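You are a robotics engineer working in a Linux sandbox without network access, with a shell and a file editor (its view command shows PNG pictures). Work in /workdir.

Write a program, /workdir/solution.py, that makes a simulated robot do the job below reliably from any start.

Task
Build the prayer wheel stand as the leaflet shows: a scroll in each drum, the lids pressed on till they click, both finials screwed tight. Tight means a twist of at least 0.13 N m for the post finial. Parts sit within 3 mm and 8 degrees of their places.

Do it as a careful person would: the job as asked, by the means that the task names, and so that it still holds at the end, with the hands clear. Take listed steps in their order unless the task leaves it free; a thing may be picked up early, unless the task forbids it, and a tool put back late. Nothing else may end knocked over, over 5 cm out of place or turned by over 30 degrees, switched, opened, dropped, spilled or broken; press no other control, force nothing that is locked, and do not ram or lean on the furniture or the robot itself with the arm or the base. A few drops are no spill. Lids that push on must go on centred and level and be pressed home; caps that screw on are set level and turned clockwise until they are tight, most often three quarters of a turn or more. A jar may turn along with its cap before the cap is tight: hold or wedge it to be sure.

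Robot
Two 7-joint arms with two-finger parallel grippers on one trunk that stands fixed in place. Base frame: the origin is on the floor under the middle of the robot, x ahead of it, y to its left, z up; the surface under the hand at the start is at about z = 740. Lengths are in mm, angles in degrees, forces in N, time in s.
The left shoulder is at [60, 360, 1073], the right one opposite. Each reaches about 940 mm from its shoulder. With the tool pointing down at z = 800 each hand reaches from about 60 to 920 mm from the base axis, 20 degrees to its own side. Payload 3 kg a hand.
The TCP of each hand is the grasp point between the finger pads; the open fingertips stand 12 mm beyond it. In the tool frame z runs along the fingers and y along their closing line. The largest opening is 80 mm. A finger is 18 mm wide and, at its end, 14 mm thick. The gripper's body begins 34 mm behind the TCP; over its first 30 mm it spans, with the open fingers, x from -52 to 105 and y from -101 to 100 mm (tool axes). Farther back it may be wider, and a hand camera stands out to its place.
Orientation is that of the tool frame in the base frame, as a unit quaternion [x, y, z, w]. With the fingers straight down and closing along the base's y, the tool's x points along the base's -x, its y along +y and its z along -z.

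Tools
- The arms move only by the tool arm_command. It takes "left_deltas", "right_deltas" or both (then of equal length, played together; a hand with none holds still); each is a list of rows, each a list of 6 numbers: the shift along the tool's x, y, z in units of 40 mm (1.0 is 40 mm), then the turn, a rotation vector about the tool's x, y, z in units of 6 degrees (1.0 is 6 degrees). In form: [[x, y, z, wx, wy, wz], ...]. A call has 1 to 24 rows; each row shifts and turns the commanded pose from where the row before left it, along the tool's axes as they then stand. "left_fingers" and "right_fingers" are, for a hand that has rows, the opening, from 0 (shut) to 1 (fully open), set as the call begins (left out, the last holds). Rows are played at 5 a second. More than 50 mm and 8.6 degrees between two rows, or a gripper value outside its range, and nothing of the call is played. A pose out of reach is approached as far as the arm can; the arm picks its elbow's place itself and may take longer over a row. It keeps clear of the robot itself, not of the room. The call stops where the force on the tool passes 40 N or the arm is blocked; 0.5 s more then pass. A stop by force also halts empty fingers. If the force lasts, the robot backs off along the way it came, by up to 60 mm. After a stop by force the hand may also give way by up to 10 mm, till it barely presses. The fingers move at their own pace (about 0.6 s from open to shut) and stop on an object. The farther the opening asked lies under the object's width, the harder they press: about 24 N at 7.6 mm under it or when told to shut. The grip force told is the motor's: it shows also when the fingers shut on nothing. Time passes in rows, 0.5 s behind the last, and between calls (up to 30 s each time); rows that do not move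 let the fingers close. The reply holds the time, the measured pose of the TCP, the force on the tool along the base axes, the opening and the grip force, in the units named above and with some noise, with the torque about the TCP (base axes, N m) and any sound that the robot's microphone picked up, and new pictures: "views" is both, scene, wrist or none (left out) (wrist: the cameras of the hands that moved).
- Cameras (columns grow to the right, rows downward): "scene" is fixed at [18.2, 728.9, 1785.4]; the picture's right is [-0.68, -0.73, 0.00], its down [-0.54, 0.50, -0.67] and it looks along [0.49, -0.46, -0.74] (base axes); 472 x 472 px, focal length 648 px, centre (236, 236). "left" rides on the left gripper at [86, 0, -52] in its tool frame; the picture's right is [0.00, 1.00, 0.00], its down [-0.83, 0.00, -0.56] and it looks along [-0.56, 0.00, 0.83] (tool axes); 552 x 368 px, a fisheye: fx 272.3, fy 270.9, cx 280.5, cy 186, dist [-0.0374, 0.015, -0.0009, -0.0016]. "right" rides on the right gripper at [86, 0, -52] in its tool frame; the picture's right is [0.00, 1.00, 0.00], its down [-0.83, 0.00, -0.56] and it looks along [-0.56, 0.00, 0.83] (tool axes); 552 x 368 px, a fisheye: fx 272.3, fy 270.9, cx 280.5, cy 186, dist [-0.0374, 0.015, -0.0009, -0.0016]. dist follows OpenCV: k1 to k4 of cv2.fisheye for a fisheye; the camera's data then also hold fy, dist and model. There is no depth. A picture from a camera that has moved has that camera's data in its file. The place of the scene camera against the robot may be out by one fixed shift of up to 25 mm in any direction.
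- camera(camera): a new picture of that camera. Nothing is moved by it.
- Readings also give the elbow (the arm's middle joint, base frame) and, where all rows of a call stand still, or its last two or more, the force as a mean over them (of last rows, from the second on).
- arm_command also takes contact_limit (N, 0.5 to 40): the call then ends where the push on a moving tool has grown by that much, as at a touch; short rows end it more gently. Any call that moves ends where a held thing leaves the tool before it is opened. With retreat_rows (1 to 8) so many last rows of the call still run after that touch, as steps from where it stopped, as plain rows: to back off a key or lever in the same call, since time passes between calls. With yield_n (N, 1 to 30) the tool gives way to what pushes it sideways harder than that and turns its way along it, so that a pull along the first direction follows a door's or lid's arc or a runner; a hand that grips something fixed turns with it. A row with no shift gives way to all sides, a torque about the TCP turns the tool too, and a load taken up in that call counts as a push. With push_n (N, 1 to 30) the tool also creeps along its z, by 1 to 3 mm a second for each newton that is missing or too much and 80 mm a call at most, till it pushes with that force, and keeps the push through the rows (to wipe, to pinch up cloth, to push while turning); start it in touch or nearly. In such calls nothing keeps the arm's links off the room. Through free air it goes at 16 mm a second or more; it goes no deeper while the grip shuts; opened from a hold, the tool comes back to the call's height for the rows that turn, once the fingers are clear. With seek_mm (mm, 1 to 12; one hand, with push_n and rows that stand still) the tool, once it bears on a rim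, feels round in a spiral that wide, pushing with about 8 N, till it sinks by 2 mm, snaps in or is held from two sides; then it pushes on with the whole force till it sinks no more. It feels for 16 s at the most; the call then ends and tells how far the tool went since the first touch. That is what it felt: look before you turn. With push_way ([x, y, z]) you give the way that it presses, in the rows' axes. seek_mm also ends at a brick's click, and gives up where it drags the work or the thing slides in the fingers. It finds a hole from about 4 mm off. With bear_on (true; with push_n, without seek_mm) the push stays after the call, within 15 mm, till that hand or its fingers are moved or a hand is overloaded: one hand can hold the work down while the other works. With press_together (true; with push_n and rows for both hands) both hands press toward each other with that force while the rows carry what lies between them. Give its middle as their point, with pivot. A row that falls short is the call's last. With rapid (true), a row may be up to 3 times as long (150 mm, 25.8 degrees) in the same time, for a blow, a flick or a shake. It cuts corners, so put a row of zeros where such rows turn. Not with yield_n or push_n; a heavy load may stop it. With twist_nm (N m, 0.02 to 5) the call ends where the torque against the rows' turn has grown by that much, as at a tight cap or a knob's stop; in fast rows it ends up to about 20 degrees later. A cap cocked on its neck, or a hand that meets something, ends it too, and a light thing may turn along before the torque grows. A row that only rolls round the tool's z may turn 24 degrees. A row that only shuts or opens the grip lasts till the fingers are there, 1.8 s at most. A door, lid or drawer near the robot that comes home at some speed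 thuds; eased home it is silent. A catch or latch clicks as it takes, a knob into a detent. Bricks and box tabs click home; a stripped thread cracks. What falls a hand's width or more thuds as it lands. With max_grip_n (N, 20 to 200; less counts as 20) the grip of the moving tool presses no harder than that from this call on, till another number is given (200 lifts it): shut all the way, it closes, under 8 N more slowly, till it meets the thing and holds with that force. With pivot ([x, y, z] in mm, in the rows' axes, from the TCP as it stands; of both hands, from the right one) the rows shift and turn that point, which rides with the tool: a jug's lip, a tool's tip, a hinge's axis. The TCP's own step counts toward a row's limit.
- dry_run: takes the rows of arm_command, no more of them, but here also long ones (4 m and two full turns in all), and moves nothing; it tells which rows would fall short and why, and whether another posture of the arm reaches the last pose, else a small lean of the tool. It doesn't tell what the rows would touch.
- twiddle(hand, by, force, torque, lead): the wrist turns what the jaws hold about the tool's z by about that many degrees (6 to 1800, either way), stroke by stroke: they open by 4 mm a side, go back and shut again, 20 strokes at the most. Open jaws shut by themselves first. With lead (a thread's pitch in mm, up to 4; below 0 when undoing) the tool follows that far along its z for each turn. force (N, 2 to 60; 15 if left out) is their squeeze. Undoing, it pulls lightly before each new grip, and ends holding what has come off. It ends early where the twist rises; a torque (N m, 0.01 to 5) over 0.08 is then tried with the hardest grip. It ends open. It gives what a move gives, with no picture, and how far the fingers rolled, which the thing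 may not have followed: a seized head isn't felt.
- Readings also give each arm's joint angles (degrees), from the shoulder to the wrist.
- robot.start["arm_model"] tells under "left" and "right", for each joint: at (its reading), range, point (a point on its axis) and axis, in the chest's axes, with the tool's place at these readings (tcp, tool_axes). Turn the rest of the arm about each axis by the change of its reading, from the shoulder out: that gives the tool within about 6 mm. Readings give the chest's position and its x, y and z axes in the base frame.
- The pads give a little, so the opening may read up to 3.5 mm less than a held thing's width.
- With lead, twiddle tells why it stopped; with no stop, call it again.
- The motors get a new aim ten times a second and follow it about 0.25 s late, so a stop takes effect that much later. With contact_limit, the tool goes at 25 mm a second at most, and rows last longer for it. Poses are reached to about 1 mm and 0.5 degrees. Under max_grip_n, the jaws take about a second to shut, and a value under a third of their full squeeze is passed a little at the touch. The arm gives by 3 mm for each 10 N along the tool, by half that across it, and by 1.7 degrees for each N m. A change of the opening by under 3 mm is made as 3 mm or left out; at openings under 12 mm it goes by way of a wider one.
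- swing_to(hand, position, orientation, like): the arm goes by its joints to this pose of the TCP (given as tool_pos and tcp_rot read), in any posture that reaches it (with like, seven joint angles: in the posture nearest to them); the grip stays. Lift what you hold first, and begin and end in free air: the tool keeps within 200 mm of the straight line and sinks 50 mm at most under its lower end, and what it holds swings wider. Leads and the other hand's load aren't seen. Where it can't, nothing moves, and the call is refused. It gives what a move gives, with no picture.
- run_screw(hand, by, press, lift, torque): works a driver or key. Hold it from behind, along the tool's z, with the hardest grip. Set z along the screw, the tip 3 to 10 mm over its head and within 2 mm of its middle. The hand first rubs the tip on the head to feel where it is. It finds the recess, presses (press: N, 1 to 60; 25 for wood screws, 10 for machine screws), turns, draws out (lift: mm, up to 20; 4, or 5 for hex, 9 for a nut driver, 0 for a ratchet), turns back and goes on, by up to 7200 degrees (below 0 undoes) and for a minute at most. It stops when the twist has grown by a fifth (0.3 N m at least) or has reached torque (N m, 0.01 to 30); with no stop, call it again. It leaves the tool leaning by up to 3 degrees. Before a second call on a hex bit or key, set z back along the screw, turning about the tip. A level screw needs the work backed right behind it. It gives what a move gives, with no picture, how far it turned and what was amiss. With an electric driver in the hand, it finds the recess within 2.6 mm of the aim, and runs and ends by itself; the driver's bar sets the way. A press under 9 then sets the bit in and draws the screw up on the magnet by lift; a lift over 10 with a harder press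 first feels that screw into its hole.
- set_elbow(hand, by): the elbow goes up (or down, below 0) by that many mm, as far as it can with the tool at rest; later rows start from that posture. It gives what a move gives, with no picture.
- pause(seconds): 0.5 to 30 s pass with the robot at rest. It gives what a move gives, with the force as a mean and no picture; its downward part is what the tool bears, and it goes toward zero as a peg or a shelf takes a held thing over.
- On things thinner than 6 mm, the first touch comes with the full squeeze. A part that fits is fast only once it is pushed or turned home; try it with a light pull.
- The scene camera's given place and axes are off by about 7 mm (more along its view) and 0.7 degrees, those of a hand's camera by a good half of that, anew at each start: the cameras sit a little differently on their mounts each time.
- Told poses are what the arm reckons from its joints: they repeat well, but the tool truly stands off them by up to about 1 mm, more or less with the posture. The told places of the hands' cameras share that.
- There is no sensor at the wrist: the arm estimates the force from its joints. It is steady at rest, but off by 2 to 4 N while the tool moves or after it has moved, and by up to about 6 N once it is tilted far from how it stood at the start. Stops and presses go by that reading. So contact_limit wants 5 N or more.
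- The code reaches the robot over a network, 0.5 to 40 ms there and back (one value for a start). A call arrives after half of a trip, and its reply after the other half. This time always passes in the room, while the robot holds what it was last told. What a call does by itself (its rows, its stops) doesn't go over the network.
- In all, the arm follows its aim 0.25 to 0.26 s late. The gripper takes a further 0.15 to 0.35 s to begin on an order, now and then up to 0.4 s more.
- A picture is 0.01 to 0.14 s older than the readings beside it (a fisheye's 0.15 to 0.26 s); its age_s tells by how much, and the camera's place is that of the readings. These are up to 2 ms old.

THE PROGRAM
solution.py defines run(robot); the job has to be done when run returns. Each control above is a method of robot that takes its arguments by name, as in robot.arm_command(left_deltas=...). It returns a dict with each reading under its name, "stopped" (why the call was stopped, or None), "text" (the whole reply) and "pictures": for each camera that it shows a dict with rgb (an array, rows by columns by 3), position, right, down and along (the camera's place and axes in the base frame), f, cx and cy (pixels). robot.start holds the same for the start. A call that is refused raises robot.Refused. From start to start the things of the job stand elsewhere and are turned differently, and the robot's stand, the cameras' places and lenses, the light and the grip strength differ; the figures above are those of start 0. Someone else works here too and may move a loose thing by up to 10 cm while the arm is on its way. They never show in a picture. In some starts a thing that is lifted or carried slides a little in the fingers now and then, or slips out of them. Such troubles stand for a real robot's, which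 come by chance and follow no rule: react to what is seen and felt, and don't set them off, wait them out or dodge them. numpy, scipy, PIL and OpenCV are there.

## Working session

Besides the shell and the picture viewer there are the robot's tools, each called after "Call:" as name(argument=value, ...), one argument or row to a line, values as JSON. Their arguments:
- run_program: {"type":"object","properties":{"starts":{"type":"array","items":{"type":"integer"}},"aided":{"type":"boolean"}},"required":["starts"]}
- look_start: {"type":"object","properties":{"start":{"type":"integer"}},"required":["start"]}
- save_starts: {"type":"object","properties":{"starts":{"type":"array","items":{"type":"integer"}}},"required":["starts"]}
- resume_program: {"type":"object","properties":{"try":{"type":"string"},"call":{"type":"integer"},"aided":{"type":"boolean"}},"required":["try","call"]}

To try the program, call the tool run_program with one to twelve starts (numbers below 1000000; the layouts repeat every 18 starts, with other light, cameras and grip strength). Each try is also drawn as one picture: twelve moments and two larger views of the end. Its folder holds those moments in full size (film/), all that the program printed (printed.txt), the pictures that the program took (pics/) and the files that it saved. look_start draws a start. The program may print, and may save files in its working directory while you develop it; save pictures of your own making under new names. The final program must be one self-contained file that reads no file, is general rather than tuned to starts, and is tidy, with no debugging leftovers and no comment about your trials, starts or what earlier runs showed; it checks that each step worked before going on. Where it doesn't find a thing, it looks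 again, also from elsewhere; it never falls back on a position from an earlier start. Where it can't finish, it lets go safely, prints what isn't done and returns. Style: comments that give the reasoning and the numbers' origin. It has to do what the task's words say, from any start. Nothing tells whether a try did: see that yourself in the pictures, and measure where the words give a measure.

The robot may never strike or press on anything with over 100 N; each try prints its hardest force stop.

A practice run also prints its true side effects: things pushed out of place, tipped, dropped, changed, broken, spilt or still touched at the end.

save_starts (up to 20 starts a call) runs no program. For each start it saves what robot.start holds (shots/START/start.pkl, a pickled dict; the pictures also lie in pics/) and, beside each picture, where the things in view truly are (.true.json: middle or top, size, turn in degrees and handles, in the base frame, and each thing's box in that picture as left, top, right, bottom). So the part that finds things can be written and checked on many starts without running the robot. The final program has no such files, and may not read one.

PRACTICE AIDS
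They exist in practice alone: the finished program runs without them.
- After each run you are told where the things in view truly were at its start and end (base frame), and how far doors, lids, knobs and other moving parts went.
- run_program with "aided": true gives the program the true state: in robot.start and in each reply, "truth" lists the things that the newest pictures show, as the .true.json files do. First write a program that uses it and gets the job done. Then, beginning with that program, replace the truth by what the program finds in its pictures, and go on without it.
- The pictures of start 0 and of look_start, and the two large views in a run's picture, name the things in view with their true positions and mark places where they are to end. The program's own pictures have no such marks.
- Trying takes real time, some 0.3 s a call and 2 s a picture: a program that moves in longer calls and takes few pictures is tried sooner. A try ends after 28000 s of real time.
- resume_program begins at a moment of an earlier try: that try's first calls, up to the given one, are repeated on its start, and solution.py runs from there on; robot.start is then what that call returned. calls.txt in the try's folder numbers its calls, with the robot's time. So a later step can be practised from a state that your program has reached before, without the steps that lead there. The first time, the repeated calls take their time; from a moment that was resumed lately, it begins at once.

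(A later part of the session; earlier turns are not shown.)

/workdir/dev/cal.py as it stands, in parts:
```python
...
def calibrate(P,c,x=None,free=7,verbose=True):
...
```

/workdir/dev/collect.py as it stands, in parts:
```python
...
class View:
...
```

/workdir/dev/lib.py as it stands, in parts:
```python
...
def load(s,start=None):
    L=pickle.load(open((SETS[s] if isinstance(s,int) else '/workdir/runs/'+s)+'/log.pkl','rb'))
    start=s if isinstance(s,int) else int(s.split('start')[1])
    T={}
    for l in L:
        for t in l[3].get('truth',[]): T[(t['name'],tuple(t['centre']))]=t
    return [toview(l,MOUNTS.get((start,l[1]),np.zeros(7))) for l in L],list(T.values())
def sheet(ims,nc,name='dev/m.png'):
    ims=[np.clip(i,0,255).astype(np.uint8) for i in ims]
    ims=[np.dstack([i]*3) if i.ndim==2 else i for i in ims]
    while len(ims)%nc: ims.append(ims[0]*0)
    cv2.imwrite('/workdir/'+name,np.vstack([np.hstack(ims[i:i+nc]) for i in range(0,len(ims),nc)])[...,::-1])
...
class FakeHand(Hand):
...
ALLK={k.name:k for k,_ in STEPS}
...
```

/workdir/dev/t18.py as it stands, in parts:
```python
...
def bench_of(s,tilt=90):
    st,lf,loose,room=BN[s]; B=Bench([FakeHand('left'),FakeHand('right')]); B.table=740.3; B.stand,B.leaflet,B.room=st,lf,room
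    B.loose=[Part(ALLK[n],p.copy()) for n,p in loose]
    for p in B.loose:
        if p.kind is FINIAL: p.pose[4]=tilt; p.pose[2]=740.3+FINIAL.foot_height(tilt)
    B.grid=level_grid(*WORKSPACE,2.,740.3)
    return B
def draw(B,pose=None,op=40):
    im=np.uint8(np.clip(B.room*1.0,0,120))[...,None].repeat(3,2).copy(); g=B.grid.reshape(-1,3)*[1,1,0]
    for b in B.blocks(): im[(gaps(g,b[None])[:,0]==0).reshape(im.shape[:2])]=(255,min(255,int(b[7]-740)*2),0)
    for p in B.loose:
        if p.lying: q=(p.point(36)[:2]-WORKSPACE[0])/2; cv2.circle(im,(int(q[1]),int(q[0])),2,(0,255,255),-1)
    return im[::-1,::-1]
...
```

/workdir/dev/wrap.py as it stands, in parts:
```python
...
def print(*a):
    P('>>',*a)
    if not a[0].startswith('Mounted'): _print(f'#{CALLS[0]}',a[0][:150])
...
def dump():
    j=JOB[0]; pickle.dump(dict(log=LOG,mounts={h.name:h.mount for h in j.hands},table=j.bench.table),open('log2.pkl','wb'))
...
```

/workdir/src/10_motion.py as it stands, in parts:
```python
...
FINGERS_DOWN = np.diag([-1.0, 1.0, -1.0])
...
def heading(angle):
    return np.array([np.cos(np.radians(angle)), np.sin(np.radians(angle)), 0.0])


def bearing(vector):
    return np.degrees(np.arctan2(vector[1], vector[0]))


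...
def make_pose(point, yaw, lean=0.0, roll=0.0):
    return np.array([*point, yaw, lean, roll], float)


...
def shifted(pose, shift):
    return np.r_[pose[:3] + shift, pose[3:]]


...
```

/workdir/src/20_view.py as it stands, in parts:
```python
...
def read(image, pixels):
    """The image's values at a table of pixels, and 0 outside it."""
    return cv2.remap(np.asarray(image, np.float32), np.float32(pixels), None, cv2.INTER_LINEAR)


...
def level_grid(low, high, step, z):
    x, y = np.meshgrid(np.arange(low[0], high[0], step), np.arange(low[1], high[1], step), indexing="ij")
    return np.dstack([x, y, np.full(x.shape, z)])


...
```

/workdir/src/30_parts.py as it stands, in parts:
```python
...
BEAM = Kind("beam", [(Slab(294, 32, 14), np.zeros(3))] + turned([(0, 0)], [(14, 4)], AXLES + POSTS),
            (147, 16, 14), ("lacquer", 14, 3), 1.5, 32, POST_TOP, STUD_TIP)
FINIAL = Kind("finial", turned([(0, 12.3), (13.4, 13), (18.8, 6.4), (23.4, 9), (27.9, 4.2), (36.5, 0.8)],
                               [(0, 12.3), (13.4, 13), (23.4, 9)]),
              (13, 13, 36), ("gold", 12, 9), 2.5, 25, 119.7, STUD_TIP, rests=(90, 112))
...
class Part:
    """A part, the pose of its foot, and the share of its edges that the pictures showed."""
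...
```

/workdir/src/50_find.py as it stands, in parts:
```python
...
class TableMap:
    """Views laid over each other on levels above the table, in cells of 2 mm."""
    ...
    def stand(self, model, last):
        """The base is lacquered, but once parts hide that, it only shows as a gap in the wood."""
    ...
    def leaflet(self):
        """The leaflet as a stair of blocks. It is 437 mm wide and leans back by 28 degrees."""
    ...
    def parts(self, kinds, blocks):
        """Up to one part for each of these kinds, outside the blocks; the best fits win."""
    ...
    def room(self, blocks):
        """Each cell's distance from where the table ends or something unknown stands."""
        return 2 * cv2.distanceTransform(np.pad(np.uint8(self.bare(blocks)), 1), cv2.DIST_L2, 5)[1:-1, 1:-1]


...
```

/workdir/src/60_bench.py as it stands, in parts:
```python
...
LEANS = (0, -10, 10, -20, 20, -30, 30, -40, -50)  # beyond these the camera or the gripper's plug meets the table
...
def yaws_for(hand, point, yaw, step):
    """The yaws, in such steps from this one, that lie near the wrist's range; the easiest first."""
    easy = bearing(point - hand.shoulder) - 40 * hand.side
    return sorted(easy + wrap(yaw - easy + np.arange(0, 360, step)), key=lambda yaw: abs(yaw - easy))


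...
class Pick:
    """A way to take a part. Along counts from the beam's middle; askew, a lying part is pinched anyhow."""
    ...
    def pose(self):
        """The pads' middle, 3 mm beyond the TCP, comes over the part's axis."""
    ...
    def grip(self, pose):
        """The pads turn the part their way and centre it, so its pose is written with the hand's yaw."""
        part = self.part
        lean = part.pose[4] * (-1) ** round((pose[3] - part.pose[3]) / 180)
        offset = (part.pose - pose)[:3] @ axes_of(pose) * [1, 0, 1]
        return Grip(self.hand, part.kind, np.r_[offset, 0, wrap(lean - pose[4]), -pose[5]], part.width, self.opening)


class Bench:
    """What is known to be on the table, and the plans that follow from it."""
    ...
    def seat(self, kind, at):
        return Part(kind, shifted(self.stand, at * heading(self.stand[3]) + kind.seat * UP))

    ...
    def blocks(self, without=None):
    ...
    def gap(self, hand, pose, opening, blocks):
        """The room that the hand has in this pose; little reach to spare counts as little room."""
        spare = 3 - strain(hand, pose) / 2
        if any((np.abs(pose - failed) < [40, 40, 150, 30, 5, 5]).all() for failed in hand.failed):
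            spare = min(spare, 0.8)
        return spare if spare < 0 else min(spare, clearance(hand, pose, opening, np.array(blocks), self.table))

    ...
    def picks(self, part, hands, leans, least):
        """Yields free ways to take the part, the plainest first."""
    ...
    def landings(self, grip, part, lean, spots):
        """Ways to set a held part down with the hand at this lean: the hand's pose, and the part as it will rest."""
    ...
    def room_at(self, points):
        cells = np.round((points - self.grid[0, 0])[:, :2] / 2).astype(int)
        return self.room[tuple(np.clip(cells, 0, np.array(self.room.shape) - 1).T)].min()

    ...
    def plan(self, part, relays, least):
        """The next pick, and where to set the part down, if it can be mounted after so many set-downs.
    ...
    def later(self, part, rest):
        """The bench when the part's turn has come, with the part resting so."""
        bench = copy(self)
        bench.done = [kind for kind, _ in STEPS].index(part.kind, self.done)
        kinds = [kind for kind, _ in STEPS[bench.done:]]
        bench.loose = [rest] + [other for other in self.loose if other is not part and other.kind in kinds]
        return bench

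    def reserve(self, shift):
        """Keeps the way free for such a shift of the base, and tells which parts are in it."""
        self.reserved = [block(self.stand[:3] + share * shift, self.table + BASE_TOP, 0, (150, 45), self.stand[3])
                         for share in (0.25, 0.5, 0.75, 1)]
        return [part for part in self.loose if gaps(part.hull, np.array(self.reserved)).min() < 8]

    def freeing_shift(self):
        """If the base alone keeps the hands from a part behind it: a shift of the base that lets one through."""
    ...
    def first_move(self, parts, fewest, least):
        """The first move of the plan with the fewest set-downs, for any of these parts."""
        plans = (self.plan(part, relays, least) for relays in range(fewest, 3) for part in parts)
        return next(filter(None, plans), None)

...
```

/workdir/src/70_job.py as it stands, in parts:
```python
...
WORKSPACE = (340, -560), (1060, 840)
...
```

```bash
cd /workdir && cat src/20_view.py src/30_parts.py; cat dev/t18.py
```

```text
# ---------------------------------------------------------------- pictures

class View:
    """A hand camera's picture, with the pose and the opening of the hand that took it."""

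    def __init__(self, picture, mount, pose, opening):
        self.picture, self.pose, self.opening = picture, pose, opening
        self.rgb = np.asarray(picture["rgb"])
        self.focal = np.array([picture["f"], picture["fy"]])
        self.centre = np.array([picture["cx"], picture["cy"]])
        self.lens = np.r_[np.array(picture["dist"])[::-1], 1.0]
        self.remount(mount)

    def remount(self, mount):
        """Corrects the told camera by a shift and a turn, both in its own axes."""
        told = np.array([self.picture[key] for key in ("right", "down", "along")], float)
        self.origin = np.array(self.picture["position"], float) + mount[:3] @ told
        self.axes = Rotation.from_rotvec(mount[3:6], degrees=True).as_matrix().T @ told

    def project(self, points):
        local = (points - self.origin) @ self.axes.T
        radius = np.hypot(local[..., 0], local[..., 1])
        angle = np.minimum(np.arctan2(radius, local[..., 2]), 1.5)
        scale = angle * np.polyval(self.lens, angle ** 2) / np.maximum(radius, 1e-9)
        return self.centre + self.focal * local[..., :2] * scale[..., None]

    def cast(self, pixels, z):
        """Where the rays of these pixels meet the level z."""
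        flat = (pixels - self.centre) / self.focal
        bent = np.maximum(np.linalg.norm(flat, axis=-1), 1e-9)
        angle = bent
        for _ in range(6):
            angle = bent / np.polyval(self.lens, angle ** 2)
        rays = np.concatenate([flat * (np.sin(angle) / bent)[..., None], np.cos(angle)[..., None]], -1) @ self.axes
        return self.origin + rays * ((z - self.origin[2]) / np.minimum(rays[..., 2], -1e-3))[..., None]

    def coarseness(self, points):
        """The length that a pixel covers on a level surface at these points."""
        rays = self.origin - points
        return (rays ** 2).sum(-1) / np.maximum(rays[..., 2], 1) / self.focal[0]

    @cached_property
    def clear(self):
        """The pixels that show the room: inside the lens's circle, off the frame and the gripper."""
        v, u = np.indices(self.rgb.shape[:2])
        du, dv = u - self.centre[0], v - self.centre[1]
        hidden = np.uint8((np.hypot(du, dv) > 274) | (dv > 180 - (du / 42) ** 2) | (u * v == 0) | (u == u.max()))
        for side in (1, -1):
            for corners in FINGER_BLOCKS:
                corners = (corners + [0, self.opening / 2, 0]) * [1, side, 1]
                outline = cv2.convexHull(np.float32(self.project(self.pose[:3] + corners @ tool_axes(self.pose).T)))
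                cv2.fillConvexPoly(hidden, np.int32(np.round(outline)), 1)
        return np.float32(cv2.dilate(hidden, np.ones((5, 5))) == 0)

    @cached_property
    def smooth(self):
        return blur(np.float32(self.rgb), 0.7)

    @cached_property
    def contrast(self):
        """Products of the colour slopes (xx, xy, yy), levelled so that all clear edges count alike; in three blurs."""
        dv, du = np.gradient(self.smooth, axis=(0, 1))
        products = np.dstack([(du * du).sum(2), (du * dv).sum(2), (dv * dv).sum(2)])
        power = products[..., 0] + products[..., 2]
        products *= (self.clear / (0.5 * power + 0.5 * blur(power, 1.5) + 40))[..., None]
        return [products, blur(products, 1.2), blur(products, 2.5)]

    @cached_property
    def tone(self):
        """Logs of red/green, green/blue and brightness, each counted from the table's wood.

        The wood is the commonest colour near (0.25, 0.42), so it takes out cast and exposure."""
        logs = np.log(self.smooth + 6)
        tone = logs @ np.float32([[1, 0, 0.3], [-1, 1, 0.5], [0, -1, 0.2]])
        shown = tone[::3, ::3][self.clear[::3, ::3] > 0]
        wood = np.array([0.25, 0.42, 5.0])
        for window in (0.25, 0.15, 0.08, 0.08):
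            near = shown[np.abs(shown - wood)[:, :2].max(1) < window]
            wood = np.median(near, axis=0) if len(near) else wood
        return tone - np.float32(wood)

    @cached_property
    def colours(self):
        """Masks of the kit's colours; the bounds lie midway between their measured tones."""
        red, yellow, light = self.tone.transpose(2, 0, 1)
        masks = {"wood": (np.abs(red) < 0.08) & (np.abs(yellow) < 0.12),
                 "white": (red < -0.11) & (yellow < -0.12) & (light > -0.6),
                 "lacquer": (red > -0.06) & (yellow < -0.1),
                 "gold": (red > -0.35) & (red < 0.42) & (yellow > 0.15),
                 "copper": (red > 0.3) & (yellow > -0.08)}
        return {**masks, "paper": masks["white"] | masks["gold"], "foreign": ~(masks["wood"] | masks["lacquer"])}


def read(image, pixels):
    """The image's values at a table of pixels, and 0 outside it."""
    return cv2.remap(np.asarray(image, np.float32), np.float32(pixels), None, cv2.INTER_LINEAR)


def blur(image, sigma):
    return cv2.GaussianBlur(image, (0, 0), sigma)


def level_grid(low, high, step, z):
    x, y = np.meshgrid(np.arange(low[0], high[0], step), np.arange(low[1], high[1], step), indexing="ij")
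    return np.dstack([x, y, np.full(x.shape, z)])


def wood_grain(view, grid):
    """The grain of the bare table on a level grid, and where the view shows it sharply."""
    bare = np.uint8((np.abs(view.tone[..., :2]) < [0.09, 0.13]).all(2))
    bare = cv2.erode(cv2.morphologyEx(bare, cv2.MORPH_CLOSE, np.ones((3, 3))), np.ones((5, 5))) * view.clear
    pixels = view.project(grid)
    known = np.float32((read(bare, pixels) > 0.99) & (view.coarseness(grid) < 1.9))
    shade = read(np.log(view.rgb.mean(2) + 4), pixels) * known
    fine, broad = (blur(shade, sigma) / (blur(known, sigma) + 1e-3) for sigma in (1, 4))
    return (fine - broad) * known, known


def match_patch(first, second, cell, half, span):
    """The shift of a patch from one image to the other, and a weight that knows along which way it is sure."""
    def cut(image, size):
        return image[cell[0] - size:cell[0] + size, cell[1] - size:cell[1] + size]

    if min(cut(first[1], half).mean(), cut(second[1], half).mean()) < 0.97:
        return None
    score = cv2.matchTemplate(cut(second[0], half + span), cut(first[0], half), cv2.TM_CCOEFF_NORMED)
    u, v = np.unravel_index(score.argmax(), score.shape)
    if score[u, v] < 0.6 or min(u, v) == 0 or max(u, v) == 2 * span:
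        return None
    peak = score[u - 1:u + 2, v - 1:v + 2]
    mixed = (peak[2, 2] + peak[0, 0] - peak[0, 2] - peak[2, 0]) / 4
    bend = -np.array([[peak[:, 1] @ [1, -2, 1], mixed], [mixed, peak[1] @ [1, -2, 1]]])
    if np.linalg.eigvalsh(bend)[0] < 0.02:
        return None
    slope = np.array([peak[2, 1] - peak[0, 1], peak[1, 2] - peak[1, 0]]) / 2
    return np.linalg.solve(bend, slope) + [u - span, v - span], np.linalg.cholesky(bend / 0.1)


def calibrate(views):
    """The camera's true mount and the table's height: with them the grain agrees in all views."""
    values = np.r_[np.zeros(6), 740.0]
    middle = np.mean([view.cast(view.centre, 740.0) for view in views], axis=0)
    for half, span, slack in ((24, 14, 1.5), (16, 4, 0.4), (16, 3, 0.4)):
        grid = level_grid(middle - 240, middle + 240, 1.0, values[6])
        grains = [wood_grain(view, grid) for view in views]
        owners, pixels, weights = [], [], []
        for i, j in combinations(range(len(views)), 2):
            for cell in product(range(40, 440, 32), repeat=2):
                if found := match_patch(grains[i], grains[j], cell, half, span):
                    owners.append((i, j))
                    pixels.append((views[i].project(grid[cell]), views[j].project(grid[cell] + [*found[0], 0])))
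                    weights.append(found[1])
        if len(owners) < 40:
            raise Trouble("too little of the table's grain is seen")
        owners, pixels = np.array(owners), np.array(pixels)

        def misses(values):
            spots = np.zeros(pixels.shape)
            for i, view in enumerate(views):
                view.remount(values)
                spots[owners == i] = view.cast(pixels[owners == i], values[6])[:, :2]
            return np.einsum("nij,ni->nj", weights, spots[:, 0] - spots[:, 1]).ravel()

        values = least_squares(misses, values, loss="cauchy", f_scale=slack).x
        misses(values)
    return values[:6], values[6]


# ---------------------------------------------------------------- the kit

@dataclass(eq=False)
class Kind:
    """A kind of part. Heights count from its foot; all sizes were measured on the kit by camera."""
    name: str
    model: list
    size: tuple  # half length, half width, height
    face: tuple  # what shows it from above: colour, height, and the gap to where that colour has ended
    tips: float  # height of the fingertips in a grip from above
    width: float  # what the fingers close on
    seat: float  # height of its foot over the table in the finished stand
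    pin: float  # height of the tip of the pin that it goes over
    coat: str = "gold"  # its colour from any side
    rests: tuple = (90, 180)  # leans at which it can lie, other than on its foot
    rights: float = 33  # let go at a smaller lean, it falls back onto its foot
    mark: tuple = ()  # radii of a dark and a light circle on its top, and under half of their usual contrast

    @cached_property
    def hull(self):
        length, width, height = self.size
        return shell(box((-length, length), (-width, width), (0, height)), 12)

    @property
    def long(self):
        return self.size[0] > self.size[1]

    @cached_property
    def span(self):
        """Its greatest width in any direction."""
        profile = self.model[0][0].profile
        return np.linalg.norm(profile[:, None] - profile * [1, -1], axis=2).max()

    def foot_height(self, lean):
        """How high the foot's middle is when the part touches the table at this lean."""
        if self.long:
            return self.size[0] * abs(np.sin(np.radians(lean)))
        height, radius = self.model[0][0].profile.T
        return np.max(radius * abs(np.sin(np.radians(lean))) - height * np.cos(np.radians(lean)))

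    def settled(self, pose, table):
        """The part as it comes to rest on the table when it is let go in this pose."""
        lean = wrap(pose[4])
        lean = min(self.rests, key=lambda rest: abs(rest - abs(lean))) * np.sign(lean) * (abs(lean) > self.rights)
        return Part(self, make_pose((*pose[:2], table + self.foot_height(lean)), pose[3], lean))


def turned(profile, rims, along=(0.0,)):
    return [(Turned(profile, rims), np.array([x, 0.0, 0.0])) for x in along]


AXLE_TIP, STUD_TIP, POST_TOP, BASE_TOP = 116.0, 129.5, 105.7, 21.0
AXLES, POSTS = (-72.0, 0.0, 72.0), (-125.0, 125.0)  # along the base, left to right as the leaflet draws it
# The base's edges are rounded, so its outline is a little inside its 300 by 90 mm.
STAND = [(Slab(298.4, 88.5, 20.6), np.zeros(3))] + turned(
    [(22, 2.5), (115, 2.5), (AXLE_TIP, 1)], [(115.3, 2)], AXLES) + turned(
    [(22, 11), (30, 11), (33, 8.5), (60, 11), (88, 8), (98, 10.8), (POST_TOP, 10.8), (105.8, 2.7), (STUD_TIP, 2.7)],
    [(POST_TOP, 10.8), (STUD_TIP, 2.7)], POSTS)

RING = Kind("ring", turned([(0, 10.6), (9, 10.7)], [(9, 10.7), (9, 3.1)]),
            (11, 11, 9), ("white", 9, 3), 1.5, 21, 22, AXLE_TIP, "white")
# A drum is open, so it counts as solid only up to just under its scroll's top.
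DRUM = turned([(0, 26.4), (43, 26.4)], [(0, 26.5), (0, 3.3), (14.3, 26.5), (35.8, 26.5), (50, 26.5), (50, 23.4)])
DRUMS = tuple(Kind(colour + " drum", DRUM, (26.5, 26.5, 50), ("copper", 49, 4), 33, 53, 31, AXLE_TIP, "foreign",
                   mark=(20, 25, 0.2)) for colour in ("blue", "red", "green"))
SCROLL = Kind("scroll", turned([(0, 19.6), (40, 19.6)], [(1.8, 19.7), (19.3, 19.7), (20.7, 19.7), (38.4, 19.7),
                                                       (40, 19.7), (40, 3.9)]),
              (20, 20, 40), ("white", 40, 3), 25, 39, 35, AXLE_TIP, "paper", mark=(12, 14, 0.05))
LID = Kind("lid", turned([(0, 22.5), (5.5, 22.5), (5.6, 27), (7.8, 27), (14.5, 8.8), (24, 8.8), (25.4, 7.4)],
                         [(0, 22.5), (0, 3.3), (7.5, 27), (25.4, 7.4), (25.4, 3.3)]),
           (27, 27, 25), ("gold", 9, 3), 15, 18, 76, AXLE_TIP, rests=(136, 180), rights=70)
BEAM = Kind("beam", [(Slab(294, 32, 14), np.zeros(3))] + turned([(0, 0)], [(14, 4)], AXLES + POSTS),
            (147, 16, 14), ("lacquer", 14, 3), 1.5, 32, POST_TOP, STUD_TIP)
FINIAL = Kind("finial", turned([(0, 12.3), (13.4, 13), (18.8, 6.4), (23.4, 9), (27.9, 4.2), (36.5, 0.8)],
                               [(0, 12.3), (13.4, 13), (23.4, 9)]),
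              (13, 13, 36), ("gold", 12, 9), 2.5, 25, 119.7, STUD_TIP, rests=(90, 112))

# The leaflet's steps 2 to 7: which part goes where along the base.
STEPS = ([(RING, at) for at in AXLES] + list(zip(DRUMS, AXLES)) + [(SCROLL, at) for at in AXLES]
         + [(LID, at) for at in AXLES] + [(BEAM, 0.0)] + [(FINIAL, at) for at in POSTS])


@dataclass(eq=False)
class Part:
    """A part, the pose of its foot, and the share of its edges that the pictures showed."""
    kind: Kind
    pose: np.ndarray
    share: float = 0.0

    @property
    def lying(self):
        return abs(self.pose[4]) > 12

    @property
    def width(self):
        """A lying part is taken where it is widest."""
        return 2 * self.kind.size[1] - 1 if self.lying else self.kind.width

    @property
    def floor(self):
        """The level of its lowest point."""
        return self.pose[2] - self.kind.foot_height(self.pose[4])

    @property
    def height(self):
        return self.kind.foot_height(self.pose[4]) + self.kind.foot_height(self.pose[4] + 180)

    def flipped(self, yaw):
        """The part with its ends swapped; one that stands looks the same at any yaw, so it gets this one."""
        return Part(self.kind, make_pose(self.point(self.kind.size[2]), self.pose[3] if self.lying else yaw,
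                                         wrap(self.pose[4] + 180)))

    def point(self, height):
        return self.pose[:3] + axes_of(self.pose)[:, 2] * height

    @property
    def middle(self):
        return self.point(self.kind.size[2] / 2)

    @property
    def hull(self):
        return self.pose[:3] + self.kind.hull @ axes_of(self.pose).T

    @property
    def block(self):
        length, width, height = self.kind.size
        top = self.hull[:, 2].max()
        if self.lying:
            length = np.abs(heading(self.pose[4])[:2]) @ [width, height / 2]
        if self.lying or self.kind.long:
            return block(self.middle, top, 0, (length, width), self.pose[3])
        return block(self.middle, top, width)
exec(open('/workdir/dev/lib.py').read())
BN=pickle.load(open('/workdir/dev/benches.pkl','rb'))
def bench_of(s,tilt=90):
    st,lf,loose,room=BN[s]; B=Bench([FakeHand('left'),FakeHand('right')]); B.table=740.3; B.stand,B.leaflet,B.room=st,lf,room
    B.loose=[Part(ALLK[n],p.copy()) for n,p in loose]
    for p in B.loose:
        if p.kind is FINIAL: p.pose[4]=tilt; p.pose[2]=740.3+FINIAL.foot_height(tilt)
    B.grid=level_grid(*WORKSPACE,2.,740.3)
    return B
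def draw(B,pose=None,op=40):
    im=np.uint8(np.clip(B.room*1.0,0,120))[...,None].repeat(3,2).copy(); g=B.grid.reshape(-1,3)*[1,1,0]
    for b in B.blocks(): im[(gaps(g,b[None])[:,0]==0).reshape(im.shape[:2])]=(255,min(255,int(b[7]-740)*2),0)
    for p in B.loose:
        if p.lying: q=(p.point(36)[:2]-WORKSPACE[0])/2; cv2.circle(im,(int(q[1]),int(q[0])),2,(0,255,255),-1)
    return im[::-1,::-1]
def simulate(B):
    out=[];tmax=0;t0=time.time()
    for i,(kind,at) in enumerate(STEPS):
        B.done=i; txt=kind.name[:3]+':'
        for n in range(9):
            t=time.time()
            try: pick,pose=B.next_move()
            except Trouble: txt+='FAIL'+str([p.pose[:2].round() for p in B.loose if p.kind is kind]); B.loose.remove([p for p in B.loose if p.kind is kind][0]); break
            tmax=max(tmax,time.time()-t)
            h=pick.hand; g=B.gap(h,pick.pose,pick.opening,B.blocks(pick.part)); k=pick.part.kind; grip=pick.grip(pick.pose)
            txt+=('' if k is kind else '{'+k.name[:3]+'}')+h.name[0].upper()+(f'{pick.lean:+.0f}' if pick.lean else '')+(f'~{abs(wrap(pick.yaw-pick.part.pose[3],180)):.0f}' if pick.askew else '')+(f'[{g:.0f}]' if g<6 else '')
            B.route(h,at_height(pick.pose,pick.pose[2]+50),pick.opening,None); h.aim=pick.pose
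            B.loose.remove(pick.part)
            if pose is None:
                seat=B.seat(kind,at); goal=grip.pose_for(make_pose(at_height(seat.pose,740+kind.pin+26)[:3],B.mounting_yaw(h,seat))); B.route(h,goal,kind.width,grip); h.aim=goal
                break
            B.route(h,at_height(pose,pose[2]+25),k.width,grip); h.aim=pose
            p=grip.part_at(pose); txt+=f'>({p.pose[0]:.0f},{p.pose[1]:.0f})'
            B.loose.append(k.settled(p.pose,740.3))
        else: txt+='LOOP'; B.loose.remove([p for p in B.loose if p.kind is kind][0])
        out.append(txt)
    return out,tmax,time.time()-t0
if __name__=='__main__':
    for s in eval(sys.argv[1]):
        B=bench_of(s,int(sys.argv[2]))
        o,t,tt=simulate(B); print(s,f'{t:.1f}s/{tt:.0f}s',' '.join(x for x in o if x[4:] not in('L','R')))
```

```bash
cd /workdir && cat dev/lib.py | head -60; cat > dev/replay.py <<'EOF'
exec(open('/workdir/dev/lib.py').read())
import json,glob,os
from PIL import Image
def load_view(f):
    pic=json.load(open(f)); pic['rgb']=np.array(Image.open(f[:-5]+'.png').convert('RGB'))
    told=np.array([pic[k] for k in('right','down','along')]); s,c=0.562,0.8271
    T=np.array([[0,1,0],[-c,0,-s],[-s,0,c]]); A=Rotation.from_matrix(told.T@T).as_matrix()
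    p=np.array(pic['position'])-A@[86,0,-52]
    y,pi,r=Rotation.from_matrix(A@FINGERS_DOWN).as_euler('ZYX',degrees=True)
    return View(pic,np.zeros(6),make_pose(p,y,-pi,r),80)
def first_survey(run):
    fs=[f for f in sorted(glob.glob(f'/workdir/runs/{run}/pics/*.json')) if not os.path.basename(f).startswith('000') and 'true' not in f][:18]
    views=[load_view(f) for f in fs]; B=Bench([FakeHand('left'),FakeHand('right')]); tabs=[]
    for h,own in((B.hands[1],views[:9]),(B.hands[0],views[9:])):
        h.mount,t=calibrate(own); tabs.append(t)
    B.table=np.mean(tabs); sc=TableMap(views,B.table,*WORKSPACE)
    B.stand=sc.stand(B.model,None); B.leaflet=sc.leaflet(); B.loose=sc.parts(B.missing,B.blocks())
    B.grid,B.room=sc.grid,sc.room([o for o in B.blocks() if o[5]<200])
    return B,sc
EOF
cat > dev/t57.py <<'EOF'
exec(open('/workdir/dev/replay.py').read())
B,sc=first_survey('035_start115')
print(B.table,B.stand.round(1),B.missing,B.leaflet[0].round(1))
for p in B.loose: print(p.kind.name,p.pose.round(1),round(p.share,2))
print('shift',B.freeing_shift())
f=[p for p in B.loose if p.kind is FINIAL and p.pose[0]>800][0]
b=copy(B); b.loose=[]
for k in b.picks(f,B.hands,LEANS,3): print(k.hand.name,k.yaw,k.lean,k.askew,b.gap(k.hand,k.pose,k.opening,b.blocks(f)))
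print([B.plan(f,r,3) for r in(1,2)])
pickle.dump((B.stand,B.leaflet,[(p.kind.name,p.pose) for p in B.loose],B.room),open('dev/b115.pkl','wb'))
EOF
python3 dev/t57.py
```

```text
import glob,pickle,sys,time,os
exec(''.join(open(f).read() for f in sorted(glob.glob('/workdir/src/[0-8]*.py'))))
np.set_printoptions(suppress=True,linewidth=160,precision=2)
SETS={int(d.split('start')[1]):d for d in glob.glob('/workdir/runs/00[89]_start*')}
MOUNTS=pickle.load(open('/workdir/dev/mounts.pkl','rb')) if os.path.exists('/workdir/dev/mounts.pkl') else {}
KIND={'shell bearing ring':RING,'blue prayer drum':DRUMS[0],'red prayer drum':DRUMS[1],'green prayer drum':DRUMS[2],'mantra scroll':SCROLL,'drum lid':LID,'top beam':BEAM,'post finial':FINIAL}
def toview(l,mount):
    tag,h,pic,r=l
    A=Rotation.from_quat(r[h+'_tcp_rot']).as_matrix()
    y,p,ro=Rotation.from_matrix(A@FINGERS_DOWN).as_euler('ZYX',degrees=True)
    v=View(pic,mount,make_pose(r[h+'_tool_pos'],y,-p,ro),r[h+'_opening']); v.tag=tag; v.hand=h; v.truth=r.get('truth',[]); return v
def load(s,start=None):
    L=pickle.load(open((SETS[s] if isinstance(s,int) else '/workdir/runs/'+s)+'/log.pkl','rb'))
    start=s if isinstance(s,int) else int(s.split('start')[1])
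    T={}
    for l in L:
        for t in l[3].get('truth',[]): T[(t['name'],tuple(t['centre']))]=t
    return [toview(l,MOUNTS.get((start,l[1]),np.zeros(7))) for l in L],list(T.values())
def sheet(ims,nc,name='dev/m.png'):
    ims=[np.clip(i,0,255).astype(np.uint8) for i in ims]
    ims=[np.dstack([i]*3) if i.ndim==2 else i for i in ims]
    while len(ims)%nc: ims.append(ims[0]*0)
    cv2.imwrite('/workdir/'+name,np.vstack([np.hstack(ims[i:i+nc]) for i in range(0,len(ims),nc)])[...,::-1])
def overlay(v,model,pose,size=70,scale=5,screens=(),centre=None,draw=True):
    pts,n=visible_edges(v,model,pose,screens); px=v.project(pts)
    c=centre if centre is not None else ((px.max(0)+px.min(0))/2 if len(px) else v.centre)
    if size is None: size=max(20,(px.max(0)-px.min(0)).max()*0.62); scale=180/size
    N=int(round(2*size*scale)); M=np.array([[scale,0,N/2-c[0]*scale],[0,scale,N/2-c[1]*scale]])
    im=np.clip(cv2.warpAffine(np.float32(v.rgb),M,(N,N),flags=cv2.INTER_CUBIC),0,255).astype(np.uint8)
    if draw:
        for p in px: cv2.circle(im,tuple(np.int32((M@[*p,1])*16)),18,(0,255,255),-1,cv2.LINE_AA,4)
    return im
O=np.zeros(3)
class Lazy:
    def __init__(s,D): s.D=D; s.log=D['log']
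    def __len__(s): return len(s.log)
    def __getitem__(s,i):
        if isinstance(i,slice): return [s[k] for k in range(len(s))[i]]
        l=s.log[i]; p=dict(l['pic']); p['rgb']=cv2.imdecode(p['rgb'],1); v=View(p,s.D['mounts'][l['hand']],l['pose'],l['opening'])
        v.tag,v.hand,v.truth,v.log,v.idx=l['tag'],l['hand'],l['truth'],l,i; return v
    def tagged(s,*tags): return (s[i] for i,l in enumerate(s.log) if l['tag'] in tags)
def load2(d):
    D=pickle.load(open('/workdir/runs/'+d+'/log2.pkl','rb')); return Lazy(D),D
class FakeHand(Hand):
    def __init__(s,n):
        s.name=n; s.side=1 if n=='left' else -1; s.shoulder=np.array([60.,360.*s.side,1073.]); s.aim=make_pose((600,600*s.side,980),0); s.failed=[]
ALLK={k.name:k for k,_ in STEPS}
def bench_at(l,table=740.3):
    B=Bench([FakeHand('left'),FakeHand('right')]); B.table=table; B.stand=l['stand']; B.done=l['done']; B.loose=[Part(ALLK[n],p) for n,p in l['loose']]; return B
740.0469987094395 [749.3  99.8 740.  -90.    0.    0. ] [] [933.  153.8   1.   -0.1   5.  222.    0.  758.9]
beam [642.2  97.  740.  -83.2   0.    0. ] 0.93
blue drum [851.7 342.8 740.    0.    0.    0. ] 0.72
green drum [582.8 323.7 740.    0.    0.    0. ] 0.67
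red drum [702.  309.6 740.    0.    0.    0. ] 0.64
scroll [705.5 440.8 740.    0.    0.    0. ] 0.85
scroll [838.7 254.9 740.    0.    0.    0. ] 0.77
scroll [791.9 484.5 740.    0.    0.    0. ] 0.75
lid [ 579.5 -217.2  740.     0.     0.     0. ] 0.87
lid [ 743.4 -182.9  740.     0.     0.     0. ] 0.83
lid [ 569. -121.  740.    0.    0.    0.] 0.83
finial [ 622.  -318.   753.    31.2   90.     0. ] 0.76
finial [847.7  20.4 753.   96.4  90.    0. ] 0.62
ring [567.4 145.9 740.    0.    0.    0. ] 0.99
ring [ 809.7 -199.6  740.     0.     0.     0. ] 0.98
ring [ 862.2 -207.4  740.     0.     0.     0. ] 0.97
shift None
[None, None]
```

```bash
cd /workdir && cat > dev/t58.py <<'EOF'
exec(open('/workdir/dev/t18.py').read().split("if __name__")[0])
def b115():
    st,lf,loose,room=pickle.load(open('dev/b115.pkl','rb')); B=Bench([FakeHand('left'),FakeHand('right')]); B.table=740.05
    B.stand,B.leaflet,B.room=st,lf,room; B.loose=[Part(ALLK[n],p.copy()) for n,p in loose]; B.grid=level_grid(*WORKSPACE,2.,740.05); return B
if __name__=='__main__':
  ims=[]
  for B in (b115(),bench_of(7)):
    f=[p for p in B.loose if p.kind is FINIAL and p.pose[0]>800][0]; print(f.pose,B.leaflet[0])
    for far in(70,110):
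      for a in(0,-45,45,-90,90):
        sh=far*heading(bearing(B.front)+a); b=copy(B); b.stand,b.loose=shifted(B.stand,sh),[]
        c=copy(B)
        print(far,a,sh.round(),[(k.hand.name,k.lean,k.askew) for k in b.picks(f,B.hands,LEANS,3)][:4],B.room_at(B.seat(BEAM,0).hull+sh).round(),[(p.kind.name,bool(c.first_move([p],1,3)),bool(c.first_move([p],1,1))) for p in c.reserve(sh)])
    ims.append(draw(B))
  sheet(ims,1)
EOF
python3 dev/t58.py
```

```text
[847.66  20.44 753.05  96.44  90.     0.  ] [933.05 153.83   1.    -0.05   5.   222.     0.   758.85]
70 0 [-70.   0.   0.] [] 148.0 [('beam', False, False)]
70 -45 [-49.  50.   0.] [('right', -40, True), ('right', -50, True)] 159.0 [('beam', False, False), ('red drum', True, True)]
70 45 [-50. -49.   0.] [] 162.0 [('beam', False, False)]
70 -90 [ 0. 70.  0.] [] 109.0 [('red drum', True, True)]
70 90 [ -0. -70.   0.] [] 116.0 []
110 0 [-110.    0.    0.] [] 108.0 [('beam', False, False)]
110 -45 [-78.  78.   0.] [('right', -40, True), ('right', -50, True)] 140.0 [('beam', False, False), ('red drum', True, True)]
110 45 [-78. -78.   0.] [] 140.0 [('beam', False, False)]
110 -90 [  0. 110.   0.] [] 108.0 [('red drum', True, True)]
110 90 [  -0. -110.    0.] [] 136.0 [('lid', True, True)]
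[849.91  21.31 753.3   94.23  90.     0.  ] [937.05 163.83   1.    -0.05   5.   222.     0.   759.11]
70 0 [-70.  -0.   0.] [] 146.0 [('beam', False, False)]
70 -45 [-50.  49.   0.] [('right', -40, True), ('right', -50, True)] 152.0 [('beam', False, False), ('red drum', True, True)]
70 45 [-49. -50.   0.] [] 155.0 [('beam', False, False)]
70 -90 [-0. 70.  0.] [] 104.0 [('red drum', True, True)]
70 90 [  0. -70.   0.] [] 111.0 []
110 0 [-110.   -0.    0.] [] 106.0 [('beam', False, False)]
110 -45 [-78.  78.   0.] [('right', -40, True), ('right', -50, True)] 138.0 [('beam', False, False), ('red drum', True, True)]
110 45 [-78. -78.   0.] [] 138.0 [('beam', False, False)]
110 -90 [ -0. 110.   0.] [] 104.0 [('red drum', True, True)]
110 90 [   0. -110.    0.] [] 129.0 [('lid', True, True)]
```

View /workdir/dev/m.png

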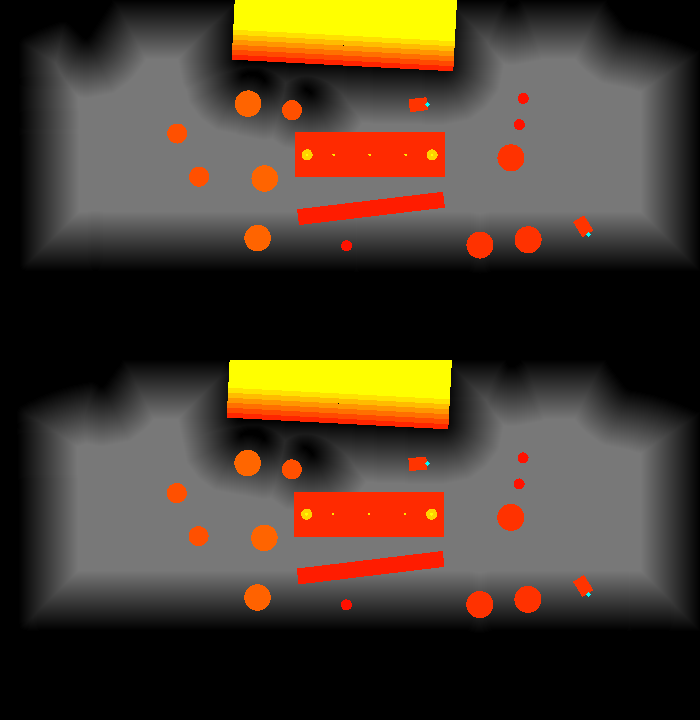

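```bash
cd /workdir && cat > dev/t59.py <<'EOF'
exec(open('/workdir/dev/t58.py').read().rsplit("if __name__",1)[0])
B=b115(); beam=[p for p in B.loose if p.kind is BEAM][0]
for sh in (None,np.array([-49.5,49.5,0])):
    c=copy(B)
    if sh is not None: c.reserve(sh)
    spots=list(islice(c.spots(beam),60)); print(len(spots),[s[:2].round().tolist() for s in spots])
    for least in (3,1):
      for k in c.picks(beam,c.hands,LEANS,least):
        g=k.grip(k.pose); L=list(c.landings(g,beam,k.lean,spots))
        print(least,k.hand.name,k.yaw,k.lean,k.along,round(c.gap(k.hand,k.pose,k.opening,c.blocks(beam)),1),len(L),[(r.pose[[0,1,3]].round().tolist(),bool(c.later(beam,r).plan(r,0,10))) for p,r in L[:5]])
EOF
python3 dev/t59.py; grep -n "" runs/025_start25/printed.txt | head -30; head -40 runs/025_start25/trace.txt | cut -c1-200
```

```text
60 [[640.0, 100.0], [640.0, 60.0], [640.0, 140.0], [640.0, 20.0], [610.0, 40.0], [640.0, 180.0], [610.0, 0.0], [640.0, -20.0], [640.0, 220.0], [640.0, -60.0], [610.0, 80.0], [670.0, -110.0], [660.0, 250.0], [820.0, -120.0], [710.0, -110.0], [580.0, 20.0], [750.0, -100.0], [660.0, -150.0], [790.0, -100.0], [610.0, 200.0], [620.0, 250.0], [640.0, 280.0], [610.0, -40.0], [770.0, 300.0], [610.0, 120.0], [770.0, 380.0], [650.0, 380.0], [580.0, 60.0], [730.0, -310.0], [770.0, 340.0], [780.0, -300.0], [660.0, -190.0], [820.0, -310.0], [760.0, -330.0], [700.0, -280.0], [840.0, 100.0], [670.0, -250.0], [860.0, -120.0], [910.0, 490.0], [860.0, -320.0], [730.0, -350.0], [800.0, -340.0], [840.0, -150.0], [850.0, 140.0], [650.0, 540.0], [590.0, 230.0], [930.0, -290.0], [730.0, 380.0], [900.0, -310.0], [790.0, -140.0], [820.0, -80.0], [580.0, -20.0], [630.0, -100.0], [690.0, 380.0], [700.0, 560.0], [840.0, 60.0], [790.0, 410.0], [750.0, -280.0], [840.0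, -350.0], [760.0, -370.0]]
60 [[670.0, -110.0], [650.0, -80.0], [820.0, -120.0], [710.0, -110.0], [750.0, -100.0], [660.0, -150.0], [630.0, -50.0], [610.0, 100.0], [790.0, -100.0], [610.0, 60.0], [770.0, 380.0], [650.0, 380.0], [610.0, 20.0], [730.0, -310.0], [770.0, 340.0], [780.0, -300.0], [610.0, 180.0], [580.0, 40.0], [660.0, -190.0], [820.0, -310.0], [610.0, -20.0], [760.0, -330.0], [700.0, -280.0], [840.0, 100.0], [670.0, -250.0], [860.0, -120.0], [610.0, 220.0], [580.0, 0.0], [910.0, 490.0], [860.0, -320.0], [730.0, -350.0], [800.0, -340.0], [840.0, -150.0], [850.0, 140.0], [650.0, 540.0], [930.0, -290.0], [730.0, 380.0], [900.0, -310.0], [790.0, -140.0], [820.0, -80.0], [690.0, 380.0], [700.0, 560.0], [840.0, 60.0], [790.0, 410.0], [580.0, 80.0], [750.0, -280.0], [840.0, -350.0], [760.0, -370.0], [940.0, -160.0], [900.0, 530.0], [710.0, -380.0], [670.0, 580.0], [610.0, 260.0], [880.0, -350.0], [630.0, 410.0], [800.0, -380.0], [730.0, 580.0], [790.0, 310.0], [880.0, 560.0], [740.0, -400.0]]
1:#574 The stand is built.
#38   survey: table 740.15 stand [749.4 100.5 740.1 -90.0] leaf [935.0 163.8 1.0 -0.1] missing [] mounts ['[-3.98 -2.25 5.57 -0.01 0.11 -0.23]', '[8.08 1.22 0.63 -0.09 -0.16 0.09]']
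#38   SHIFT BASE [-0.0 110.0 0.0]
#38   take red drum [702.1 309.8 740.1 0.0 0.0] left [-45 0]  t 70
#40     measure pic 18 ok share 0.90 cov 1.00 d [0.4 0.1 0.0 0.0] true-est [0.5 -0.9 -0.1]
#43     taken op 51.8 miss [0.5 -0.4 -0.4 -0.0] j [17 42 -13 104 15 36 -50]
#48     set down [650.0 380.0 785.1 -30.0 0.0 0.0] as [649.8 380.6 740.1 -29.9 -0.0]
         (locate_stand share 0.78 d[0.3 -0.4 0.0 -0.0 0.0] pic 19)
         (locate_stand share 0.79 d[0.3 -0.4 0.0 -0.0 0.0] pic 19)
#51     stand [749.70 100.12 740.15 -90.01] change [0.3 -0.4 0.0 -0.0] [[750.0, 100.0, 805.0]]
#60       swing_to {'hand': 'left', 'position': [600.0, 600.0, 980.0], 'like': [-24, 15, 0, 117, 0, 48, -24], 'orientation': [0.0, 1.0, 0.0, 0.0]} [599.6 600.4 980.0] F [-1.5 0.7 -2.2] op 23.8 {}
#97   survey: table 740.15 stand [749.6 210.4 740.1 -90.1] leaf [935.0 163.8 1.0 -0.1] missing [] mounts ['[-3.98 -2.25 5.57 -0.01 0.11 -0.23]', '[8.08 1.22 0.63 -0.09 -0.16 0.09]']
#97   take scroll [838.6 255.6 740.1 0.0 0.0] left [-195 0]  t 193
#102    measure pic 38 ok share 0.87 cov 1.00 d [0.6 -1.2 0.0 0.0] true-est [-0.3 0.7 -0.1]
#105    taken op 38.8 miss [0.0 0.4 -0.1 -0.2] j [-1 71 17 50 -18 61 -181]
#110    set down [690.0 560.0 777.1 -30.1 0.0 0.0] as [689.9 559.8 740.1 -30.2 0.0]
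#110  take ring [567.5 146.3 740.1 0.0 0.0] left [-65 0]  t 231
#114    measure pic 39 ok share 0.95 cov 1.00 d [0.6 0.2 0.0 0.0] true-est [-0.2 -1.5 -0.6]
#117    taken op 21.3 miss [0.9 -0.6 -0.3 0.2] j [24 34 -1 124 1 22 -43]
#118    hold [-0.8 0.1 -13.2 0.0 0.2 -0.1] change [0.1 0.1 -0.1 0.0 0.0 0.0]
         (watch_grip share 0.92 d[0.1 0.5 0.4 0.0 -2.2] pic 41)
#121    held true-est [-0.0 -1.4 -0.4] 
         (locate_stand share 0.76 d[1.0 -0.2 0.0 0.1 0.0] pic 41)
         (locate_stand share 0.77 d[1.0 -0.1 0.0 0.1 0.0] pic 41)
#121    stand [750.66 210.20 740.15 -90.01] change [1.0 -0.2 0.0 0.1] [[750.0, 210.0, 805.0]]
         (watch_grip share 0.92 d[0.1 0.5 0.0 0.0 -2.0] pic 42)
#124    held true-est [-0.3 -1.3 -0.2] 
         (locate_stand share 0.72 d[-0.3 0.1 0.0 0.0 0.0] pic 42)
         (locate_stand share 0.72 d[-0.3 0.1 0.0 0.0 0.0] pic 42)
#124    stand [750.34 210.34 740.15 -90.00] change [-0.3 0.1 0.0 0.0] [[750.0, 210.0, 805.0]]
#126    threaded: off seat [0.3 -0.1 52.0 -0.0] F [-1.6, 0.6, -0.2]
         (locate_stand share 0.78 d[-0.5 -0.4 0.0 0.0 0.0] pic 43)
         (locate_stand share 0.79 d[-0.6 -0.4 0.0 0.0 0.0] pic 43)
#130    stand [749.79 209.94 740.15 -89.95] change [-0.5 -0.4 0.0 0.0] [[750.0, 210.0, 805.0]]
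#130    measure pic 43 ok share 0.94 cov 0.91 d [-1.5 -1.2 3.4 0.0] true-est [2.8 1.3 -4.0]
#130    seated
#130  >> Mounted the ring.
#130  take ring [810.1 -198.6 740.1 0.0 0.0] right [185 0]  t 161
#132      swing_to {'hand': 'left', 'position': [600.0, 600.0, 980.0], 'like': [-24, 15, 0, 117, 0, 48, -24], 'orientation': [0.0, 1.0, 0.0, 0.0]} [600.4 600.0 980.0] F [0.8 1.0 -1.0] op 80.1 {}
#135    measure pic 44 ok share 0.97 cov 1.00 d [0.6 -1.2 0.0 0.0] true-est [0.3 -0.1 -0.6]
#138    taken op 21.0 miss [0.4 0.2 -0.1 0.0] j [-4 71 28 58 -32 58 -161]
```

```bash
cd /workdir && grep -v "arm_command$" runs/035_start115/calls.txt | head -20; grep -v "arm_command$" runs/035_start117/calls.txt | head -20; nproc; cat > dev/t60.py <<'EOF'
exec(open('/workdir/dev/t58.py').read().rsplit("if __name__",1)[0])
B=b115()
f=[p for p in B.loose if p.kind is FINIAL and p.pose[0]>800][0]
for far,a in [(0,0),(70,-90),(110,-90),(130,-90),(150,-90),(190,-90),(150,90),(190,90),(230,90)]:
    sh=far*heading(bearing(B.front)+a); b=copy(B); b.stand,b.loose=shifted(B.stand,sh),[]; bl=b.blocks()
    res=[]
    for askew,lean,h in product((False,True),LEANS,B.hands):
        best=max(((b.gap(h,k.pose,k.opening,bl),k.yaw) for k in (Pick(f,h,y,lean,0,askew) for y in yaws_for(h,f.middle,f.pose[3],5 if askew else 180))))
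        if best[0]>0: res.append((round(best[0],1),h.name[0],lean,askew,round(best[1])))
    c=copy(B)
    print(sh.round(),sorted(res,reverse=True)[:6],[(p.kind.name,bool(c.first_move([p],1,3))) for p in c.reserve(sh)])
EOF
python3 dev/t60.py | sed 's/np.float64//g'; grep -n -i -A4 "take finial" runs/025_start25/trace.txt | cut -c1-170 | head -60
```

```text
59 135.3 s swing_to
361 706.1 s swing_to
480 930.6 s swing_to
496 961.7 s swing_to
513 1049.7 s twiddle
514 1111.4 s twiddle
515 1146.6 s twiddle
516 1153.3 s twiddle
561 1255.3 s swing_to
606 1375.8 s swing_to
694 1576.8 s swing_to
42 100.8 s swing_to
445 890.1 s twiddle
446 949.4 s twiddle
447 982.8 s twiddle
448 994.2 s twiddle
533 1215.0 s twiddle
534 1274.2 s twiddle
535 1308.6 s twiddle
536 1315.0 s twiddle
2
[-0.  0.  0.] [] []
[ 0. 70.  0.] [] [('red drum', True)]
[  0. 110.   0.] [((1.1), 'r', -40, True, 176), ((1.0), 'r', -50, True, 171), ((0.4), 'l', -40, True, -179)] [('red drum', True)]
[  0. 130.   0.] [((4.6), 'r', -40, True, 211), ((4.6), 'r', -50, True, 211), ((0.7), 'l', 30, True, -24), ((0.7), 'l', -30, True, -204), ((0.5), 'l', -40, True, -204), ((0.4), 'l', -50, True, -204)] [('red drum', True)]
[  0. 150.   0.] [((7.2), 'l', -50, True, -204), ((6.2), 'l', -40, True, -204), ((5.8), 'r', -50, True, 201), ((4.8), 'r', -40, True, 206), ((0.7), 'l', 30, True, -24), ((0.7), 'l', -30, True, -204)] [('red drum', True)]
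[  0. 190.   0.] [((7.2), 'l', -50, True, -204), ((6.2), 'l', -40, True, -204), ((6.0), 'r', -50, True, 191), ((4.8), 'r', -40, True, 206), ((0.7), 'l', 30, True, -24), ((0.7), 'l', -30, True, -204)] [('red drum', True), ('scroll', True)]
[  -0. -150.    0.] [] [('lid', True), ('ring', True)]
[  -0. -190.    0.] [] [('lid', True), ('ring', True)]
[  -0. -230.    0.] [] [('lid', True), ('ring', True)]
197:#309  take finial [847.3 21.5 753.1 97.7 90.0] left [-192 -40]  t 593
198-#313    measure pic 82 ok share 0.78 cov 1.00 d [1.5 -0.9 0.0 -1.7] true-est [0.4 0.4 -0.1]
199-#316  SEARCH [850.6 2.6 753.1]
200-#323    near: [('finial', '[849 21 753 96 90 0]')] missing []
201-#323    NOT TAKEN op 80.1 miss [-92.9 41.5 146.1 238.3] j [30 51 -9 66 8 64 67]
--
223:#342  take finial [848.6 21.0 753.1 96.0 90.0] left [-189 -40]  t 667
224-#347    measure pic 91 ok share 0.78 cov 1.00 d [0.2 -0.5 0.0 0.1] true-est [0.3 0.4 -0.1]
225-#350    taken op 37.1 miss [0.6 -0.2 -0.1 0.2] j [24 78 -1 51 -34 14 -134]
226-#356    set down [677.9 451.2 756.9 -29.8 -40.0 0.0] as [681.1 449.5 753.2 -29.5 90.1]
227-#356  take lid [569.1 -120.1 740.1 0.0 0.0] left [-85 0]  t 699
--
341:#484  take finial [621.9 -317.5 753.1 31.5 90.0] right [32 30]  t 811
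342-#488    measure pic 116 ok share 0.85 cov 0.92 d [1.0 -0.1 0.0 -1.1] true-est [-0.4 -1.2 -0.1]
343-#491    taken op 25.5 miss [0.0 -0.1 -0.2 0.0] j [-40 49 47 132 43 -20 -87]
344-#497    set down [679.1 -50.0 758.2 180.3 -50.0 0.0] as [680.3 -50.4 740.1 179.8 0.0]
345:#497  take finial [680.3 -50.4 740.1 179.8 0.0] left [-75 0]  t 920
346-#501      swing_to {'hand': 'right', 'position': [600.0, -600.0, 980.0], 'like': [-24, 15, 0, 117, 0, 48, -24], 'orientation': [0.0, 1.0, 0.0, 0.0]} [600.1 -599.6 980
347-#504    measure pic 117 ok share 0.92 cov 0.93 d [-1.0 -0.1 0.0 0.0] true-est [0.8 -0.4 -0.1]
348-#507    taken op 24.8 miss [0.1 -0.1 0.3 -0.3] j [19 63 21 71 -24 50 -31]
349-#508    hold [0.4 0.5 -15.5 0.0 0.1 0.1] change [0.5 0.5 -0.7 0.0 0.0 0.0]
--
372:#524  take finial [681.1 449.5 753.2 -29.5 90.1] left [-29 30]  t 1152
373-#527    measure pic 122 NONE share 0.38 cov 0.88 d [1.5 -8.5 0.0 8.2] true-est [8.2 6.5 -0.1]
374-#528  SEARCH [665.4 458.4 753.1]
375-#535    near: [('finial', '[669 436 753 254 90 0]')] missing []
376-#535    NOT TAKEN op 80.1 miss [-1.9 1.6 122.9 -111.3] j [-6 26 -3 113 2 41 -151]
377:#535  take finial [669.0 436.2 753.1 254.1 90.0] left [-106 30]  t 1174
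378-#538    measure pic 126 ok share 0.93 cov 0.87 d [0.9 1.6 0.0 0.3] true-est [-0.7 -1.1 -0.1]
379-#541    taken op 24.5 miss [-0.2 -0.1 0.0 0.1] j [-16 48 2 94 28 57 -140]
380-#547    set down [680.4 450.8 758.2 60.4 -50.0 0.0] as [679.8 449.2 740.1 60.7 0.0]
381:#547  take finial [679.8 449.2 740.1 60.7 0.0] left [-29 0]  t 1200
382-#551    measure pic 127 ok share 0.83 cov 0.89 d [-0.4 0.4 0.0 0.0] true-est [0.7 -0.6 -0.1]
383-#554    taken op 24.8 miss [-0.1 -0.8 0.2 0.0] j [8 44 -16 107 21 32 -51]
384-#555    hold [0.1 0.1 -15.4 0.0 -0.0 0.1] change [0.4 0.1 -0.7 0.0 0.0 0.0]
385-         (watch_grip share 0.74 d[0.5 0.1 0.1 0.0 -0.4] pic 129)
```

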